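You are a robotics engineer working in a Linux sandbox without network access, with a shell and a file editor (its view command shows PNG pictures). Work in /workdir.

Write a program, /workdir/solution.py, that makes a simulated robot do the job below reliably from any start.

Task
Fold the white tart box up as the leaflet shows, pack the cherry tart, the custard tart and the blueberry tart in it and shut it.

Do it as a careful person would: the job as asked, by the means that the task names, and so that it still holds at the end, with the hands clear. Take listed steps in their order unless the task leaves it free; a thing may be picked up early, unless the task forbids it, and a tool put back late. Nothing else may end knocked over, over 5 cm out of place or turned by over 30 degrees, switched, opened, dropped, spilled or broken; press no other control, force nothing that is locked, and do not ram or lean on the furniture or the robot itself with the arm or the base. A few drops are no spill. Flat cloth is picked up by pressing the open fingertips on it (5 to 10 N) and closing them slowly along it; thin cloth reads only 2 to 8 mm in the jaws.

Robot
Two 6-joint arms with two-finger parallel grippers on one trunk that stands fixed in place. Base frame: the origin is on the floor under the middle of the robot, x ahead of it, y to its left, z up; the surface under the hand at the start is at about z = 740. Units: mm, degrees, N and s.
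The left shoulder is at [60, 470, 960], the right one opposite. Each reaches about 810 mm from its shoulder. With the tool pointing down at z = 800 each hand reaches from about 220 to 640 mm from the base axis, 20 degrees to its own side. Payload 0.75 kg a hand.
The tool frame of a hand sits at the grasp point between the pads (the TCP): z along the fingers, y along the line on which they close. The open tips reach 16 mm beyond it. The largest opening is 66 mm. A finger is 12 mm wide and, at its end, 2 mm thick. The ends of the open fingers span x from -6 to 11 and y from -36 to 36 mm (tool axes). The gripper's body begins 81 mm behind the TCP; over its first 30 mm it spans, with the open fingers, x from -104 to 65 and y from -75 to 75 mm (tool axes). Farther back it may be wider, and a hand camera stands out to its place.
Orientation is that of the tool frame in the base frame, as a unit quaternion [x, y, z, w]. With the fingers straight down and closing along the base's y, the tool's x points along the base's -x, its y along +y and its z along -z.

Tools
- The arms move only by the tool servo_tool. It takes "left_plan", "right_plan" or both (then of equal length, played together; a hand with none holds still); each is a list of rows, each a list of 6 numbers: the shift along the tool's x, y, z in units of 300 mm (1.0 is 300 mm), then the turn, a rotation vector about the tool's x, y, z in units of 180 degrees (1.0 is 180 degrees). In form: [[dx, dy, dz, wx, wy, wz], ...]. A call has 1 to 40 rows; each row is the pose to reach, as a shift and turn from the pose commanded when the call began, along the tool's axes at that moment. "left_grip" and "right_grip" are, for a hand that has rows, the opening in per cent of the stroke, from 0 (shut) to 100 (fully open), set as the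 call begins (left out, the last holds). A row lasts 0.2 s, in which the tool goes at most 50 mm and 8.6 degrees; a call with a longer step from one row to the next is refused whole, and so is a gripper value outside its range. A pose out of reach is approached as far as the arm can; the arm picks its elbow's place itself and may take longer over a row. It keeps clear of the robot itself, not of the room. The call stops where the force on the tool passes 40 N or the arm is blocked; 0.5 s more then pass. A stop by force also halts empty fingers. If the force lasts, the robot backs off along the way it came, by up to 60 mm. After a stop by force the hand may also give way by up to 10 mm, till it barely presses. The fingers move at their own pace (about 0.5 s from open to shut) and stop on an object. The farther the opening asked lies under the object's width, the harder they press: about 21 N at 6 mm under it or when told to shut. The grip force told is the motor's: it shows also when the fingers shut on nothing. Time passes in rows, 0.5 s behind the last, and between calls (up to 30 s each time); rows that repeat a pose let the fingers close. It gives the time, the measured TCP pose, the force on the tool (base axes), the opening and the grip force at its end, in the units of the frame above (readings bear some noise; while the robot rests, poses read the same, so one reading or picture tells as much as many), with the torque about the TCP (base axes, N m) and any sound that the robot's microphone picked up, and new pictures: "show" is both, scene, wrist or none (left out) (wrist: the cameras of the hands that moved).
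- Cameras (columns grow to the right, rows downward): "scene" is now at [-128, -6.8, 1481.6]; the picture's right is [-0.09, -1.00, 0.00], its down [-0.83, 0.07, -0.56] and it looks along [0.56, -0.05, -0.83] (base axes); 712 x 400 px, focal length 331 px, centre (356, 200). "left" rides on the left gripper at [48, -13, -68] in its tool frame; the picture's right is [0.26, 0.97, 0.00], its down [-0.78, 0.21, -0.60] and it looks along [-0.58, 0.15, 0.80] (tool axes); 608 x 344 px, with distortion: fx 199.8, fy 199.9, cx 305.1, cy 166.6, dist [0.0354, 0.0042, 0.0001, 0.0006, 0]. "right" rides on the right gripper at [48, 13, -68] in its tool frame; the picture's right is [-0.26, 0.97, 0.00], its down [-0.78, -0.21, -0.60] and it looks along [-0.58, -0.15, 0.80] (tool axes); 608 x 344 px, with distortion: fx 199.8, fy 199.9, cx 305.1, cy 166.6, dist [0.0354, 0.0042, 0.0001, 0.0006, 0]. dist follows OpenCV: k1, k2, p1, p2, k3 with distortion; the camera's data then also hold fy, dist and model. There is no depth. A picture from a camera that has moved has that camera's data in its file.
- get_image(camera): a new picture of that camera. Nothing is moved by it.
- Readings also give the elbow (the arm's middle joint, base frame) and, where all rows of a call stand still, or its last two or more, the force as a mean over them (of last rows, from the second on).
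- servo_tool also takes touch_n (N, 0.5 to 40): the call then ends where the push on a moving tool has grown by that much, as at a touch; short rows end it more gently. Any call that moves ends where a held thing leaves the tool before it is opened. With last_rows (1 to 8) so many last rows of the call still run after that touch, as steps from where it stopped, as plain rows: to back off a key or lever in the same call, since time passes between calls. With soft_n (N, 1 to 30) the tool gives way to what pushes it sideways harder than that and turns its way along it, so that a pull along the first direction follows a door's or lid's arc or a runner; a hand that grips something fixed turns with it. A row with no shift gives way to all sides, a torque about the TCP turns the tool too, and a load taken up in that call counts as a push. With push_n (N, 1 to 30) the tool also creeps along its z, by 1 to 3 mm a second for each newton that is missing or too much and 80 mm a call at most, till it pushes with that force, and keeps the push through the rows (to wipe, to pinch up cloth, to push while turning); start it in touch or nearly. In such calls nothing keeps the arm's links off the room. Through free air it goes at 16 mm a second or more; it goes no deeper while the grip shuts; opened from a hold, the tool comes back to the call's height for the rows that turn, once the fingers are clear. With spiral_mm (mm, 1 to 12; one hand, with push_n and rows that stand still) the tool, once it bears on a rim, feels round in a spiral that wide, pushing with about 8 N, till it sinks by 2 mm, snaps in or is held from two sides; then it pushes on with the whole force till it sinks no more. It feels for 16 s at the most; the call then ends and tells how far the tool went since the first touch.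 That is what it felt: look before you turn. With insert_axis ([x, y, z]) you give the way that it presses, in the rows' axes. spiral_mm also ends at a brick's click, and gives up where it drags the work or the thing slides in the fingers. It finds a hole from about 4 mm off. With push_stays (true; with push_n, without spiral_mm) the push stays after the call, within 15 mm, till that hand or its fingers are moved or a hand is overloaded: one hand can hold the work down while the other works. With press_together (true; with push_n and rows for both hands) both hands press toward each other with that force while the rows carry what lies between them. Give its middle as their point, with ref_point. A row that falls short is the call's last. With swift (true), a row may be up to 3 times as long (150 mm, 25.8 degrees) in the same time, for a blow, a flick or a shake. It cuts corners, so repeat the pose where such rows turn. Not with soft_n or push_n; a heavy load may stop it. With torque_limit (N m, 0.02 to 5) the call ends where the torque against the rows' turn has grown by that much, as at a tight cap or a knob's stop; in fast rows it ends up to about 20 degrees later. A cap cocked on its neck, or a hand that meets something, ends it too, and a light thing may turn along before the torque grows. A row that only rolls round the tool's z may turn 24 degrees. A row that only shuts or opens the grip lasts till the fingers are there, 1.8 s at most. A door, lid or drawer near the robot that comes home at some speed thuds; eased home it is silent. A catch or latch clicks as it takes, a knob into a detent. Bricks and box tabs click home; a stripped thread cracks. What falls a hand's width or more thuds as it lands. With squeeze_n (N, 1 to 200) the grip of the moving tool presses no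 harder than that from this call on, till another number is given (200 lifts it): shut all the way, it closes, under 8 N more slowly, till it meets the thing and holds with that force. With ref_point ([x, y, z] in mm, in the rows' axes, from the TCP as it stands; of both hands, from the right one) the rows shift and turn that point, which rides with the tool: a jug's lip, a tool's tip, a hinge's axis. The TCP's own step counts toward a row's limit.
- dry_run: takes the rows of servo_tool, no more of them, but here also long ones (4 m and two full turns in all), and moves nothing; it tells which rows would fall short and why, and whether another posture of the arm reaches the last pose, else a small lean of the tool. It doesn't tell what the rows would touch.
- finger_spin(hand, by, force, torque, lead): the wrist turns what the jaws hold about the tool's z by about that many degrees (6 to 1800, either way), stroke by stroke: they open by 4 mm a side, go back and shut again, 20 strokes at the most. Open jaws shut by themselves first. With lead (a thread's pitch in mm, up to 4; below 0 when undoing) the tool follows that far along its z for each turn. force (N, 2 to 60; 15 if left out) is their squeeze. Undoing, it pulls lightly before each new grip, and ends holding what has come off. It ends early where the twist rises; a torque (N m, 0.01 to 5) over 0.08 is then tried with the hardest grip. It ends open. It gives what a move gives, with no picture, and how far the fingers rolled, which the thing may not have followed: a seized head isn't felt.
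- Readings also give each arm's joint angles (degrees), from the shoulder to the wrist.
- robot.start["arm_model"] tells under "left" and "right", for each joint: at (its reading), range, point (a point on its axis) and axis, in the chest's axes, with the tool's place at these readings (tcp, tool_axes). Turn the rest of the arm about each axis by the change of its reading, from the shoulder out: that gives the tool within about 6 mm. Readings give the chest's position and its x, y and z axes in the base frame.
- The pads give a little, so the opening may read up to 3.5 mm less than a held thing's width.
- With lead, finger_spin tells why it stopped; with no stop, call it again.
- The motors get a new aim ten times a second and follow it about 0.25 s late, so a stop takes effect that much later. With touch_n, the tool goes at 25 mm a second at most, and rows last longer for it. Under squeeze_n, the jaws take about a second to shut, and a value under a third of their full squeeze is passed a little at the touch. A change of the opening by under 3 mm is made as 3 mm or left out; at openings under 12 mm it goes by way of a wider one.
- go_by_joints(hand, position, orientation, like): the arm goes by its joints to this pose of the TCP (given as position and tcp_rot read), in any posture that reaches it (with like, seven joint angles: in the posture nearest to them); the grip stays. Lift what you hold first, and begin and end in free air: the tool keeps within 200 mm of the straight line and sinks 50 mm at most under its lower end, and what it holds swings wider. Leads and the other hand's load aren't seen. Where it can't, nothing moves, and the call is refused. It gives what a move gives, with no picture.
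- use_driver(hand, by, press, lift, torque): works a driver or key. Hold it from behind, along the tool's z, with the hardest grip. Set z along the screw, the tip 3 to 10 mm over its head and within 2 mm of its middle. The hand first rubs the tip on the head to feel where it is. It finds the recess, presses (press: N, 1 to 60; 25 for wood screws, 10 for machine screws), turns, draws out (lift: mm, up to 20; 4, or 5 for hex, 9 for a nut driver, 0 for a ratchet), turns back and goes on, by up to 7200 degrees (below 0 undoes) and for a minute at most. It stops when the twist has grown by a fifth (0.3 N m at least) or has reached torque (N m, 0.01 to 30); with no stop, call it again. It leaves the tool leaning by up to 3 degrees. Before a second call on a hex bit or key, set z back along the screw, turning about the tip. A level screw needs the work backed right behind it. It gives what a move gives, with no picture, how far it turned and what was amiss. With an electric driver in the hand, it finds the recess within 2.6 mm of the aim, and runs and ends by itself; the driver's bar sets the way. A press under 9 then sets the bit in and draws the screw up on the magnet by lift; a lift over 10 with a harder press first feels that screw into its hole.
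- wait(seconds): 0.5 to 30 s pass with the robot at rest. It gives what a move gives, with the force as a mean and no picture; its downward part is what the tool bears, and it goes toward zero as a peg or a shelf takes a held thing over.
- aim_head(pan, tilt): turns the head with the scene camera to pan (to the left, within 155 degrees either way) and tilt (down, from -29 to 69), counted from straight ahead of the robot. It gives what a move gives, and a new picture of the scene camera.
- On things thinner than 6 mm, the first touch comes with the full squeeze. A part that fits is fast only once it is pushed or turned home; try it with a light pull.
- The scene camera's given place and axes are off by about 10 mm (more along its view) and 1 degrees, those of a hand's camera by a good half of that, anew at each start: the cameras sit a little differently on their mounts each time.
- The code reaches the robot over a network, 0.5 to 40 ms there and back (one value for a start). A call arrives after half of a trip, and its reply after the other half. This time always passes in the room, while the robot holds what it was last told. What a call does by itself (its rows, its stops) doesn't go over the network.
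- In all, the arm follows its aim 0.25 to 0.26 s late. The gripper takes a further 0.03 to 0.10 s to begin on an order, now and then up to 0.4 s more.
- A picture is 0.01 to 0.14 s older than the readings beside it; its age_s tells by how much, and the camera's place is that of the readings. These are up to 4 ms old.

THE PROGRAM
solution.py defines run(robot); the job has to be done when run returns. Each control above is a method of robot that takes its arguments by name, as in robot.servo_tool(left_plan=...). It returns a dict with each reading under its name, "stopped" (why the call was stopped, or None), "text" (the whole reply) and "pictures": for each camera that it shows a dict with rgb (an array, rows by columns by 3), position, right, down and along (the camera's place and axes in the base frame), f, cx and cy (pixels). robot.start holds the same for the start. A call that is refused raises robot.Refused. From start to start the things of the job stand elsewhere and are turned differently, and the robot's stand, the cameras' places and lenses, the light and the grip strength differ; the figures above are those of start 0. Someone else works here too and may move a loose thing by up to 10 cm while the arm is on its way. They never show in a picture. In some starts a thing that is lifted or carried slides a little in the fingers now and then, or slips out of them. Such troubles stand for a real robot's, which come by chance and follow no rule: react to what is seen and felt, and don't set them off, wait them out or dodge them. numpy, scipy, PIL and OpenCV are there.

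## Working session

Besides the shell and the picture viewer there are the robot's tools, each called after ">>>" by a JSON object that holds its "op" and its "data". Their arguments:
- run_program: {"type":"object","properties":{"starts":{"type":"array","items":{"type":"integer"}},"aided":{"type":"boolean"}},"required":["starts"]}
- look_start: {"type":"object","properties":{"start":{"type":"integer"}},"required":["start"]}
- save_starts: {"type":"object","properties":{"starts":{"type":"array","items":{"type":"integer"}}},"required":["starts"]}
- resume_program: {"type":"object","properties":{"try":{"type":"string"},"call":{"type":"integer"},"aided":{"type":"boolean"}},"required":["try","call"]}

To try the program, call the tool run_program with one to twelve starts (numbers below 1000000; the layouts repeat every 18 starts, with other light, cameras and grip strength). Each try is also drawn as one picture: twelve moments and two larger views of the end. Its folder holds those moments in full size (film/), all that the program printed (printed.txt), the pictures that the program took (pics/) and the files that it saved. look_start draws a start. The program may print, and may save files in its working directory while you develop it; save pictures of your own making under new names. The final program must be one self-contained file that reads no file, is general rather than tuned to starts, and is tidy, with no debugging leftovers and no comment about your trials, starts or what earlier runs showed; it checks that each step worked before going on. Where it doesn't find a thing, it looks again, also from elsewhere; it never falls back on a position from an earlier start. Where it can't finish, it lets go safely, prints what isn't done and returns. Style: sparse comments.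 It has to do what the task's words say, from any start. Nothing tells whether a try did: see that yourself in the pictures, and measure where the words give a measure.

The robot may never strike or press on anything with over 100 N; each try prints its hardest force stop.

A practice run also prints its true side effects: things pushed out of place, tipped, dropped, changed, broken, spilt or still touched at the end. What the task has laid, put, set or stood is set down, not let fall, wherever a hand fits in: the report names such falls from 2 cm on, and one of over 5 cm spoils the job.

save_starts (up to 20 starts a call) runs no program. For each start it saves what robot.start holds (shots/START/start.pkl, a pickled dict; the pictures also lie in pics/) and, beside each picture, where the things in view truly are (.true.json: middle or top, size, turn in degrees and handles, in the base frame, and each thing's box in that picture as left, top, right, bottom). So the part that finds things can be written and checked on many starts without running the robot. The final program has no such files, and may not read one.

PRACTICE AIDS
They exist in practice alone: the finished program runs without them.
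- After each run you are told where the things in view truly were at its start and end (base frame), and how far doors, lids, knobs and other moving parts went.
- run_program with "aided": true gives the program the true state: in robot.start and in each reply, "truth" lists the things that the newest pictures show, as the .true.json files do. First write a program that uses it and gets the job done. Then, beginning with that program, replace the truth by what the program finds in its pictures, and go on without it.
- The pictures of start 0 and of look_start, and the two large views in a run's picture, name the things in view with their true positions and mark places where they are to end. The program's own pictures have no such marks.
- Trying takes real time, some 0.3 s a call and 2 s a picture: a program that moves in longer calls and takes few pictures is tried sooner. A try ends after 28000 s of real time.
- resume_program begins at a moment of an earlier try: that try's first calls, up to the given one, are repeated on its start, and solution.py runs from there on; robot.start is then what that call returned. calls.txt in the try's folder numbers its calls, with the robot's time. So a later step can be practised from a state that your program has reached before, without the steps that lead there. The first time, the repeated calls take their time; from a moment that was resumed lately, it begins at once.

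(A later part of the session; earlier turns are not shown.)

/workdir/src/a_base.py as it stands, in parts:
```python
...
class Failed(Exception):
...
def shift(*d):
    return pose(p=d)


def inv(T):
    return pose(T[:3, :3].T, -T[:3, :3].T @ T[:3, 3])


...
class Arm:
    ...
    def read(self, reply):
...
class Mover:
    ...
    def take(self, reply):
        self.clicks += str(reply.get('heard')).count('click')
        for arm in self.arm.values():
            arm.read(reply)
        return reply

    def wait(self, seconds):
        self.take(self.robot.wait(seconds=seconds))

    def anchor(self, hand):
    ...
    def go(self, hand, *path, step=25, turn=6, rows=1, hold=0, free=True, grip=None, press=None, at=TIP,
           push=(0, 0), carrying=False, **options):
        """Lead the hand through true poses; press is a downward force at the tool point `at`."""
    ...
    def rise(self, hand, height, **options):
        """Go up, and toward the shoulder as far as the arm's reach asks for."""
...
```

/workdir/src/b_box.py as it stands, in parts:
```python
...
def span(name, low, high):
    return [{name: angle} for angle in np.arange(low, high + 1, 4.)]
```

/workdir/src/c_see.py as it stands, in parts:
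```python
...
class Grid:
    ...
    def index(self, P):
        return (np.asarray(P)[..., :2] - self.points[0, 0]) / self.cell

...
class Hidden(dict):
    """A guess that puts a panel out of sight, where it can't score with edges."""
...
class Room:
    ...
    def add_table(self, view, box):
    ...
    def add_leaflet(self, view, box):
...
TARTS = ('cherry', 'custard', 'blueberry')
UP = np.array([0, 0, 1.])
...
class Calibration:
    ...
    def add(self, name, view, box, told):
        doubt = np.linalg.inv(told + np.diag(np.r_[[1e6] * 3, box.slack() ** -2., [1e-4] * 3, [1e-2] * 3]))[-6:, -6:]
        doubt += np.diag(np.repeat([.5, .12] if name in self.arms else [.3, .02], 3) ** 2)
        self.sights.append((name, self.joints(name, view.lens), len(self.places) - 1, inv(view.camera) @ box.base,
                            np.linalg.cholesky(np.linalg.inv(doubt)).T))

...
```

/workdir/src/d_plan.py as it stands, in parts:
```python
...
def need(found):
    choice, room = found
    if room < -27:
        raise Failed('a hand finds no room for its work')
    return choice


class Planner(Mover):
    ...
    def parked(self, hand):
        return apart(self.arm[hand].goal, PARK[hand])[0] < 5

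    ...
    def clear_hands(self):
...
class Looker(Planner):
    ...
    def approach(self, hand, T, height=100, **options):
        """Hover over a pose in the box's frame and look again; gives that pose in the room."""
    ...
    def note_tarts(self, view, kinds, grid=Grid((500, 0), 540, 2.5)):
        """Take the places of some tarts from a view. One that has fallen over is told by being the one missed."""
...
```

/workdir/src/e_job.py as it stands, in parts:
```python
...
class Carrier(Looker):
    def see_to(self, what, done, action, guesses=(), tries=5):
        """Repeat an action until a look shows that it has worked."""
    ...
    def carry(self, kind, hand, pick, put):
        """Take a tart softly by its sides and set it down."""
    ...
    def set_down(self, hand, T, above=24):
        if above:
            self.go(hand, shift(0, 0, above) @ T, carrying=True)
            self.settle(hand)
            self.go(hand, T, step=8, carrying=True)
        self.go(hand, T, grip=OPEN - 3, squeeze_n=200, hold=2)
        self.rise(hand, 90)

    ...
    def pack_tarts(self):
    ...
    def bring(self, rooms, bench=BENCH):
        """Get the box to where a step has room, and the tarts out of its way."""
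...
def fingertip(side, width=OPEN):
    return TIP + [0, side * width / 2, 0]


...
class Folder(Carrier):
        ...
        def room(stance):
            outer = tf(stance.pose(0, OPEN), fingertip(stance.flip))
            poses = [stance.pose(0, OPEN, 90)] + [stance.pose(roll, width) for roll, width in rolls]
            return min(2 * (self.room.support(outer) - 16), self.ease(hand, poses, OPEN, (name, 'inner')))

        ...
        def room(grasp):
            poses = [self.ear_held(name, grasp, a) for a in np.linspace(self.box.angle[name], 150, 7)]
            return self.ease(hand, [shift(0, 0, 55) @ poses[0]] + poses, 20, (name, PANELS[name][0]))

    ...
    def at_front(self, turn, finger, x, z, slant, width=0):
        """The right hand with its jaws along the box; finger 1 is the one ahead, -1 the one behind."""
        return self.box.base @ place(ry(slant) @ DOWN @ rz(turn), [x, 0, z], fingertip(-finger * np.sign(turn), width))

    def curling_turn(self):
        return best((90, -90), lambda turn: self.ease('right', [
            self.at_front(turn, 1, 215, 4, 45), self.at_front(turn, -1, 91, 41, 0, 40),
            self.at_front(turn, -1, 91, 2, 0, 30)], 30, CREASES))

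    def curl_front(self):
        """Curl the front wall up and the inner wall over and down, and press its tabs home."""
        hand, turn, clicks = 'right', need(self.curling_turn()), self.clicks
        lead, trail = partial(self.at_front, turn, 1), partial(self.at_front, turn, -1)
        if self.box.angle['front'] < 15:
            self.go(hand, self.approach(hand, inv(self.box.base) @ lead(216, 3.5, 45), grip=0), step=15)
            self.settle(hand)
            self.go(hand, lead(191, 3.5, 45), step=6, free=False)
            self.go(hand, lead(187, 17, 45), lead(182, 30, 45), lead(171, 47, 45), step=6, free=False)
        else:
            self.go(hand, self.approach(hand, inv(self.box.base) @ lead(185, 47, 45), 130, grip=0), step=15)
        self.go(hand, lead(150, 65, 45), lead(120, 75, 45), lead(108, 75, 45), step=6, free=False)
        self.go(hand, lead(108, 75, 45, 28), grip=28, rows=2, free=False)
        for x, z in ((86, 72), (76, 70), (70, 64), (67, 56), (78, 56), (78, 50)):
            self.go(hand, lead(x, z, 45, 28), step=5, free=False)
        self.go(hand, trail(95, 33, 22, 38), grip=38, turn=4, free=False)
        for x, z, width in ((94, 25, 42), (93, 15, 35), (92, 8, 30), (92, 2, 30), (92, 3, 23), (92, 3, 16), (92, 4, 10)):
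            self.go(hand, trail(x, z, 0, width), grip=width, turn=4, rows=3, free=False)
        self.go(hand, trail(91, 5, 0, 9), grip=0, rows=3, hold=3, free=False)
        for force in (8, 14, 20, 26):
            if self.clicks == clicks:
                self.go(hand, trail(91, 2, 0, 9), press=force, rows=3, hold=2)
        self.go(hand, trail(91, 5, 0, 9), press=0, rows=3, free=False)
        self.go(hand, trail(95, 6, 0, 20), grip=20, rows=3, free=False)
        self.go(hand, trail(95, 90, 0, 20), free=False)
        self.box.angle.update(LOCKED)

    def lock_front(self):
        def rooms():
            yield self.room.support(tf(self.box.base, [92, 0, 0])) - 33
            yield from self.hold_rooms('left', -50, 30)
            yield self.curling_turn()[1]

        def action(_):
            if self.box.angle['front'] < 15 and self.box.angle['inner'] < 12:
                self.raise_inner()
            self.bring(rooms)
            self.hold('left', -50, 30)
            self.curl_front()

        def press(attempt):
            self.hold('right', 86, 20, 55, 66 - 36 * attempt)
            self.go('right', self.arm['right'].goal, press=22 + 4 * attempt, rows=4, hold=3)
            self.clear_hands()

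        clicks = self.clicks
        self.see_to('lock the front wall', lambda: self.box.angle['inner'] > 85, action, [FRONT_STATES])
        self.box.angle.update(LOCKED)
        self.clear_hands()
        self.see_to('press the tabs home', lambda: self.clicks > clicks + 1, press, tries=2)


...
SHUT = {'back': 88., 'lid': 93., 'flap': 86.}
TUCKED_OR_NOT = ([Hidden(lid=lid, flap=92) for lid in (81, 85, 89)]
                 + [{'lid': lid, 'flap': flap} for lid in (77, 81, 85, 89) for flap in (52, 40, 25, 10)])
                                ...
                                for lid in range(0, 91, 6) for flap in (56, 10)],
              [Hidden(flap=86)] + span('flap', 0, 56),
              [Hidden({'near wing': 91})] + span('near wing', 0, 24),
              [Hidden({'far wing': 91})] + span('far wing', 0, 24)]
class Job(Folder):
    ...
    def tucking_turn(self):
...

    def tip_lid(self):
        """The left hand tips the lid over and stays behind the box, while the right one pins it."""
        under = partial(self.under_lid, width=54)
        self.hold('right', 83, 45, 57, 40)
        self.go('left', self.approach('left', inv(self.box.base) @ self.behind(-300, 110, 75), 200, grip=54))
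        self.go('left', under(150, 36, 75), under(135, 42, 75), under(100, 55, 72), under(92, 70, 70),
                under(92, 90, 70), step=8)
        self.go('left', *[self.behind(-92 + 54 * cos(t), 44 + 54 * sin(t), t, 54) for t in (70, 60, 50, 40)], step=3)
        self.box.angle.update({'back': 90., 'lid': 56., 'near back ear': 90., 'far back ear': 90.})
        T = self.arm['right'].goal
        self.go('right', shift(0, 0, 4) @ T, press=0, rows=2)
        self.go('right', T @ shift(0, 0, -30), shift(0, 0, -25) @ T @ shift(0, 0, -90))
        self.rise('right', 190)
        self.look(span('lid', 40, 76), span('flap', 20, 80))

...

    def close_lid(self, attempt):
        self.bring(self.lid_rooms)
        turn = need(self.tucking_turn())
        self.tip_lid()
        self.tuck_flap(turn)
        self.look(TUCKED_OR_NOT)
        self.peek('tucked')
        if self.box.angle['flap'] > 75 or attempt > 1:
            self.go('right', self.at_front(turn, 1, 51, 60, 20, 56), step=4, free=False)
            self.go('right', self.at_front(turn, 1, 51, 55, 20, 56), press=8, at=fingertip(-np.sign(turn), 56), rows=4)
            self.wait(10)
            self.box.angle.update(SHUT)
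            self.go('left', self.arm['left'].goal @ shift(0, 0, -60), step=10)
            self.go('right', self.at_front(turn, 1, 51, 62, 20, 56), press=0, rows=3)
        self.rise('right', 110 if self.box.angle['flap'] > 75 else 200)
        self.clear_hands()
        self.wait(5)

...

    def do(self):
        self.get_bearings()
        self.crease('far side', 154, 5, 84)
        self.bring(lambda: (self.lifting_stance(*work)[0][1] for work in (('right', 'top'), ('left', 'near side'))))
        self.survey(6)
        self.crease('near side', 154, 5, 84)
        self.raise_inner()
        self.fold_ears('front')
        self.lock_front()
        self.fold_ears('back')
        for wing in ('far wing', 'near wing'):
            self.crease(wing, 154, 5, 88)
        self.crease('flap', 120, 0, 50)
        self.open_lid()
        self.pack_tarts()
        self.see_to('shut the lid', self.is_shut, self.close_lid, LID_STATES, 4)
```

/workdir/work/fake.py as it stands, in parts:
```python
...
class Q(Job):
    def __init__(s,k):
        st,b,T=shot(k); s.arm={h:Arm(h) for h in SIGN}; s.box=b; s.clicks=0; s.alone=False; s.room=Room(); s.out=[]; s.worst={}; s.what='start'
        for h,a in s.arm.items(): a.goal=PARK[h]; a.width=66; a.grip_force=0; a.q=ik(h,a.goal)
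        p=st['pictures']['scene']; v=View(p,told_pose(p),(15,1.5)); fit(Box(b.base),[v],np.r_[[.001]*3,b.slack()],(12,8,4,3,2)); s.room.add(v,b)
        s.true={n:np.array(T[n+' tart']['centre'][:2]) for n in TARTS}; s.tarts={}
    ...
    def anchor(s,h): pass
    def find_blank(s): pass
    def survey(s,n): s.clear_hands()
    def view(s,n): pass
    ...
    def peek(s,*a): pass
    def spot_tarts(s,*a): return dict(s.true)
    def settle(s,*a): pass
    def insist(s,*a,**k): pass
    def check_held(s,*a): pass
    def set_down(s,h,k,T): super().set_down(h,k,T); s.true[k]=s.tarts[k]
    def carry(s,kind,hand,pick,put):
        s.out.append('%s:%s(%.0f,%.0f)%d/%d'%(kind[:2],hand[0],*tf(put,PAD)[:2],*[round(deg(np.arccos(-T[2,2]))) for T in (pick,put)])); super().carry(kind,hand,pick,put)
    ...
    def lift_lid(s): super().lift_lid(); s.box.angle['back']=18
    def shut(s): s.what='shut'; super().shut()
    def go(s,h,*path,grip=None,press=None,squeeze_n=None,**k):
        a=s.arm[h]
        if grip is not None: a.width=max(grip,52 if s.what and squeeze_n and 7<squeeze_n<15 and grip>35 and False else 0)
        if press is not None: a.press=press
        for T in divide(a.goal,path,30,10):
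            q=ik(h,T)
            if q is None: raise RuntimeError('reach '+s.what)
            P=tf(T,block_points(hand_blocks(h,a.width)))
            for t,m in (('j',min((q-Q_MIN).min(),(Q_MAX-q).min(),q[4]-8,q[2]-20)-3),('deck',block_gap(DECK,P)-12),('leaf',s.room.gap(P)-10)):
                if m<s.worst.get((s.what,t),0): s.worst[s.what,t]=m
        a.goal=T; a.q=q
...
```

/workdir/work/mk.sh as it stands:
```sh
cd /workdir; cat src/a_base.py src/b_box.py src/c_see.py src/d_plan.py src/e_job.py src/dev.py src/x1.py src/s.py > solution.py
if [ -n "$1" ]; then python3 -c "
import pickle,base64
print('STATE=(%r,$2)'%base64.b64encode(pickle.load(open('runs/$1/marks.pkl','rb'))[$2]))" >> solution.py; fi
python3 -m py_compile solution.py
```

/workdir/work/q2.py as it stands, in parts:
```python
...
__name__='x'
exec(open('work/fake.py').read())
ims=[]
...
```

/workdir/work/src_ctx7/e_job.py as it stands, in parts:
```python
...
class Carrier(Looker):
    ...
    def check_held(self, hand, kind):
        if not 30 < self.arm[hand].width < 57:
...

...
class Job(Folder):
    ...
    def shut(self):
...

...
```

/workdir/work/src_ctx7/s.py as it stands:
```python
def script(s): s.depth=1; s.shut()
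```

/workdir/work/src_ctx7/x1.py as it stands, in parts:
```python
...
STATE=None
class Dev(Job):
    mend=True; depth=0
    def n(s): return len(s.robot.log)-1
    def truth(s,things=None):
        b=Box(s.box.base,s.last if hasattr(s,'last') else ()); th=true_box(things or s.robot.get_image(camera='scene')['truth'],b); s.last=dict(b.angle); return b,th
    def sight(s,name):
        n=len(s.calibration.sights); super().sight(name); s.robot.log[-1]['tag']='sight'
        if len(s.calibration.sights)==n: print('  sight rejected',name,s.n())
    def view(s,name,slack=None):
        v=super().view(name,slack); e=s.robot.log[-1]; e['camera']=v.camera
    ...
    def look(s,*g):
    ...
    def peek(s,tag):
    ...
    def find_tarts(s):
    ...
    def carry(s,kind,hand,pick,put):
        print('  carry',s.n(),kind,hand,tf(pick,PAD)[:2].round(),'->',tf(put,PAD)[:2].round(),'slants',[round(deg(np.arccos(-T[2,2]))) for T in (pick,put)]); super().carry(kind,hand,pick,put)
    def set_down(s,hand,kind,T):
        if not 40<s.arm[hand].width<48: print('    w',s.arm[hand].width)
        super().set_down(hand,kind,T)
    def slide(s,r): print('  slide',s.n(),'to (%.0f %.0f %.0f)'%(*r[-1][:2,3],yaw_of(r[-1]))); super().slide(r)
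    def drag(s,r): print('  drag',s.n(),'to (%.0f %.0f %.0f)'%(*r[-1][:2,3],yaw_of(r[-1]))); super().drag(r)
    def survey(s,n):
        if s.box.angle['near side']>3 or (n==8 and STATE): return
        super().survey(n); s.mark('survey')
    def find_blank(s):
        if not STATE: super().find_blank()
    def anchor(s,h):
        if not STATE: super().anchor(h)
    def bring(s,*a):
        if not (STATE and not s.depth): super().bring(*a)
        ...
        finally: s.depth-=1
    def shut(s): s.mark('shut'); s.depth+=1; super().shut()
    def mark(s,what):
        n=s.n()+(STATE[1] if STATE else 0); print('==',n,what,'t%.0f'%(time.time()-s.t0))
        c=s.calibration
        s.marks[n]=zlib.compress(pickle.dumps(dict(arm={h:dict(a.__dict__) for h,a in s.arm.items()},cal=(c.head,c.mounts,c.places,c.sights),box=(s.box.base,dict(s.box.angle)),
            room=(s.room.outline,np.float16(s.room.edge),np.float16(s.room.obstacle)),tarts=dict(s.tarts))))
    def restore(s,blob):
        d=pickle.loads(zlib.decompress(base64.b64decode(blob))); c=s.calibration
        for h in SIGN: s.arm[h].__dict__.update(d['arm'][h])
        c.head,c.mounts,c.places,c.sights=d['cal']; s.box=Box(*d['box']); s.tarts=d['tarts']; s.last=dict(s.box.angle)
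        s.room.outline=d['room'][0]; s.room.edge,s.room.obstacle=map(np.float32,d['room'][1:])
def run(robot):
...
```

```bash
cd /workdir; export OMP_NUM_THREADS=1; python3 - <<'E'
p='src/e_job.py'; s=open(p).read()
s=s.replace('''              [Hidden(flap=86)] + span('flap', 0, 56),
''','')
s=s.replace("self.look(span('lid', 40, 76), span('flap', 20, 80))","self.look(span('lid', 40, 76), span('flap', 0, 80))")
a=s.index("    def close_lid(self, attempt):"); b=s.index("    def do(self):")
s=s[:a]+'''    def tucked(self):
        return self.box.angle['back'] + self.box.angle['lid'] > 160 and self.box.angle['flap'] > 75

    def close_lid(self, attempt):
        if not self.tucked():
            self.bring(self.lid_rooms)
        turn = need(self.tucking_turn())
        on_lid = lambda z: self.at_front(turn, 1, 51, z, 20, 56)
        if self.tucked():
            self.approach('right', inv(self.box.base) @ on_lid(73), grip=56)
        else:
            self.tip_lid()
            self.tuck_flap(turn)
            self.look(TUCKED_OR_NOT)
        if self.tucked() or attempt > 1:
            self.go('right', on_lid(60), step=4, free=False)
            self.go('right', on_lid(55), press=8, at=fingertip(-np.sign(turn), 56), rows=4)
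            self.wait(10)
            self.box.angle.update(SHUT)
            if not self.parked('left'):
                self.go('left', self.arm['left'].goal @ shift(0, 0, -60), step=10)
            self.go('right', on_lid(62), press=0, rows=3)
        self.rise('right', 110 if self.tucked() else 200)
        self.clear_hands()
        self.wait(5)

    def is_shut(self):
        angle = self.box.angle
        return self.tucked() and angle['back'] + angle['lid'] > 175 and min(angle['near wing'], angle['far wing']) > 70

'''+s[b:]
s=s.replace('''        self.see_to('press the tabs home', lambda: self.clicks > clicks + 1, press, tries=2)
''','''        try:
            self.see_to('press the tabs home', lambda: self.clicks > 1, press, tries=2)
        except Failed as trouble:
            print(trouble)
''').replace('''        clicks = self.clicks
        self.see_to('lock the front''','''        self.see_to('lock the front''')
s=s.replace('''hand, turn, clicks = 'right', need(self.curling_turn()), self.clicks''','''hand, turn = 'right', need(self.curling_turn())''').replace("if self.clicks == clicks:","if self.clicks < 2:")
s+='''        if self.clicks < 2:
            raise Failed('the box is packed and shut, but its tabs were not heard to click home')
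'''
open(p,'w').write(s)

p='src/a_base.py'; s=open(p).read()
s=s.replace('''    def wait(self, seconds):
        self.take(self.robot.wait(seconds=seconds))
''','''    def wait(self, seconds):
        self.take(self.robot.wait(seconds=seconds))
''')
open(p,'w').write(s)

p='src/x1.py'; s=open(p).read()
s=s.replace('''    def set_down(s,hand,kind,T):
        if not 40<s.arm[hand].width<48: print('    w',s.arm[hand].width)
        super().set_down(hand,kind,T)
''','''    def set_down(s,hand,T,above=24):
        if not 40<s.arm[hand].width<48: print('    w',s.arm[hand].width)
        super().set_down(hand,T,above)
''')
s=s.replace('''        if s.box.angle['near side']>3 or (n==8 and STATE): return
        super().survey(n); s.mark('survey')
    def find_blank(s):
        if not STATE: super().find_blank()
    def anchor(s,h):
        if not STATE: super().anchor(h)
''','''        if s.box.angle['near side']>3 or (STATE and len(s.calibration.places)>2): return
        super().survey(n)
    def get_bearings(s):
        if not STATE: super().get_bearings()
''')
s=s.replace('''    def shut(s): s.mark('shut'); s.depth+=1; super().shut()
''','''    def pack_tarts(s): s.mark('pack'); super().pack_tarts()
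    def tuck_flap(s,t): s.peek('tipped'); super().tuck_flap(t); s.peek('tucked')
''')
s=s.replace("tarts=dict(s.tarts))))","tarts=dict(s.tarts),more=dict(axes=dict(s.axes),unsure=set(s.unsure),clicks=s.clicks),lean=s.room.lean)))")
s=s.replace("s.room.edge,s.room.obstacle=map(np.float32,d['room'][1:])","s.room.edge,s.room.obstacle=map(np.float32,d['room'][1:]); s.room.lean=d.get('lean',np.array([.3,0,0]))\n        s.__dict__.update(d.get('more',dict(axes={k:UP for k in TARTS},unsure=set(),clicks=2)))")
open(p,'w').write(s)
open('src/s.py','w').write("def script(s): s.do()\n")

p='work/fake.py'; s=open(p).read()
s=s.replace("s.room.add(v,b)","s.room.add_table(v,b); s.room.add_leaflet(v,b); s.axes={}; s.unsure=set(TARTS)")
s=s.replace("    def find_blank(s): pass\n","    def get_bearings(s): s.find_tarts()\n")
s=s.replace("    def spot_tarts(s,*a): return dict(s.true)\n","    def note_tarts(s,v,kinds,*a):\n        for k in kinds: s.tarts[k]=s.true[k].copy(); s.axes[k]=UP; s.unsure=s.unsure-{k}\n")
s=s.replace("    def check_held(s,*a): pass\n    def set_down(s,h,k,T): super().set_down(h,k,T); s.true[k]=s.tarts[k]\n","")
s=s.replace("super().carry(kind,hand,pick,put)\n","super().carry(kind,hand,pick,put); s.true[kind]=s.tarts[kind].copy()\n")
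s=s.replace("    def shut(s): s.what='shut'; super().shut()\n","    def curl_front(s): super().curl_front(); s.clicks=2\n    def pack_tarts(s): s.what='pack'; super().pack_tarts()\n")
s=s.replace("if grip is not None: a.width=max(grip,52 if s.what and squeeze_n and 7<squeeze_n<15 and grip>35 and False else 0)","if grip is not None: a.width=45 if squeeze_n==3 else grip")
open(p,'w').write(s)
E
bash work/mk.sh && time python3 work/fake.py
```

```text
0 t7 FS cu:r(595,-210)16/16 ch:r(545,-255)8/8 bl:l(630,150)42/42 [435 0 -76 g29] NS IW FFE [395 -30 -82 g92] NFE FW TH FBE NBE FW NW [435 -15 -82 g86] F BW [435 -15 -76 g106] ch:r(401,16)16/16 cu:r(418,-52)8/8 bl:l(462,-8)24/24 L
      {}
1 t5 FS NS IW FFE NFE FW TH FBE NBE FW NW F BW ch:r(366,80)24/24 cu:r(358,10)8/8 bl:r(415,36)16/16 L
      {'fold the near back ear j': 0}
2 t5 FS NS IW FFE cu:r(365,-310)8/8 [395 -30 -82 g79] NFE FW TH FBE NBE FW NW [435 -15 -82 g101] F BW ch:r(404,19)24/24 cu:r(414,-50)8/8 bl:r(463,-11)8/8 L
      {'fold the near side deck': -1}
3 t12 FS drag[382 94 -107 g999] [435 0 -76 g999] NS IW FFE [395 -30 -82 g999] NFE FW TH FBE NBE FW NW [435 -15 -82 g999] F BW ch:r(404,19)24/24 cu:r(414,-50)8/8 bl:r(463,-11)8/8 L
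      {}
4 t10 FS drag[377 45 -99 g163] [435 0 -76 g140] NS IW FFE [395 -30 -82 g140] NFE FW ch:r(360,-300)8/8 TH FBE NBE FW NW [435 -15 -82 g192] F BW ch:r(404,19)24/24 cu:r(414,-50)8/8 bl:r(463,-11)8/8 L
      {}
5 t7 FS ch:r(585,-220)8/8 bl:l(560,75)24/24 [435 0 -76 g66] NS IW FFE [395 -30 -82 g71] NFE FW TH FBE NBE FW NW [435 -15 -82 g72] F BW [435 -15 -76 g86] ch:r(401,16)16/16 cu:l(418,-52)24/24 bl:l(462,-8)24/24 L
      {}
6 t6 FS cu:r(365,-290)8/8 [435 0 -76 g999] NS IW FFE ch:r(295,-240)8/8 [395 -30 -82 g999] NFE FW TH FBE NBE FW NW [435 -15 -88 g999] F BW ch:r(408,22)16/16 cu:r(410,-48)8/8 bl:r(463,-14)24/24 L
      {}
7 t7 FS cu:r(595,-210)16/16 ch:r(545,-255)8/8 bl:l(630,230)33/33 [435 0 -76 g31] NS IW FFE [395 -30 -82 g103] NFE FW TH FBE NBE FW NW [435 -15 -82 g96] F BW [435 -15 -76 g116] ch:r(401,16)16/16 cu:r(418,-52)8/8 bl:l(462,-8)24/24 L
      {}
8 t7 FS drag[377 25 -94 g86] [435 0 -76 g106] NS IW FFE [395 -30 -82 g121] NFE FW cu:r(515,-280)8/8 TH FBE NBE FW NW [435 -15 -82 g146] F BW ch:r(404,19)24/24 cu:r(414,-50)8/8 bl:r(463,-11)8/8 L
      {}
9 t7 FS ch:r(595,-210)8/8 cu:l(575,95)16/16 [435 0 -76 g64] NS IW FFE [395 -30 -82 g64] NFE FW TH FBE NBE FW NW [435 -15 -82 g64] F BW [435 -30 -76 g79] ch:r(401,1)8/8 cu:l(418,-67)33/33 bl:l(462,-23)24/24 L
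      {}
10 t7 FS drag[407 34 -89 g102] [435 0 -76 g84] NS IW FFE ch:r(310,-270)8/8 [395 -30 -82 g84] NFE FW cu:r(515,-280)8/8 TH FBE NBE FW NW [435 -15 -88 g143] F BW ch:r(408,22)16/16 cu:r(410,-48)8/8 bl:r(463,-14)16/16 L
      {}
11 t7 FS cu:r(585,-220)8/8 ch:l(560,75)33/33 [435 0 -76 g53] NS IW FFE [395 -30 -82 g53] NFE FW TH FBE NBE FW NW [435 -15 -82 g54] F BW [415 -15 -76 g68] ch:l(381,16)16/8 cu:r(398,-52)8/8 bl:l(442,-8)24/24 L
      {}
12 t8 FS drag[377 12 -93 g999] [435 0 -76 g999] NS IW FFE [395 -30 -82 g999] NFE FW bl:r(520,-300)8/8 TH FBE NBE FW NW [435 -15 -82 g999] F BW ch:r(404,19)24/24 cu:r(414,-50)8/8 bl:r(463,-11)8/8 L
      {}
13 t5 FS NS IW ch:r(300,-245)8/8 [435 -15 -82 g124] FFE [395 -30 -82 g124] NFE FW cu:r(360,-315)8/8 TH FBE NBE FW NW [435 -15 -82 g169] F BW ch:r(404,19)24/24 cu:r(414,-50)8/8 bl:r(463,-11)8/8 L
      {}
14 t12 FS drag[366 113 -119 g999] cu:r(525,-260)8/8 bl:r(600,-210)33/33 [435 0 -76 g999] NS IW FFE ch:r(365,-290)8/8 [395 -30 -82 g999] NFE FW TH FBE NBE FW NW [435 -15 -88 g999] F BW ch:r(408,22)16/16 cu:r(410,-48)8/8 bl:r(463,-14)16/16 L
      {'fold the far side j': 0}
15 t8 FS drag[379 229 -46 g12] cu:r(595,-210)8/8 bl:r(545,-255)8/8 ch:r(615,-150)42/42 [435 0 -76 g46] NS IW FFE [395 -30 -82 g46] NFE FW TH FBE NBE FW NW [435 -15 -82 g50] F BW [415 -15 -76 g61] ch:r(381,16)24/24 cu:r(398,-52)8/8 bl:r(442,-8)8/8 L
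      {}
16 t26 FS cu:r(590,-175)33/33 bl:l(605,180)16/16 ch:l(615,245)8/8 [435 40 -70 g27] NS IW cu:r(625,-145)24/24 [415 -30 -70 g114] FFE [395 -15 -82 g143] NFE FW [435 0 -82 g109] TH FBE NBE FW NW F BW ch:l(404,34)8/8 cu:r(414,-35)24/16 bl:l(463,4)16/16 L
      {}
17 t70 FS bl:l(575,165)8/8 drag[356 114 -61 g102] cu:r(590,-190)8/8 bl:l(615,210)8/8 ch:r(570,-250)42/42 [455 40 -88 g22] NS IW [435 -15 -82 g22] FFE [395 -30 -82 g96] NFE FW TH FBE NBE FW NW [455 -15 -88 g67] F BW [435 -15 -76 g93] ch:r(401,16)16/16 cu:r(418,-52)8/8 bl:l(462,-8)24/24 L
      {'fold the near side j': -1}
real	2m10.434s
user	3m34.011s
sys	0m0.233s
```

```bash
cd /workdir; sed -i 's/mend=True; depth=0/mend=False; depth=0/' src/x1.py; bash work/mk.sh; cp -r src work/src_ctx8a
```

```text
(no output)
```

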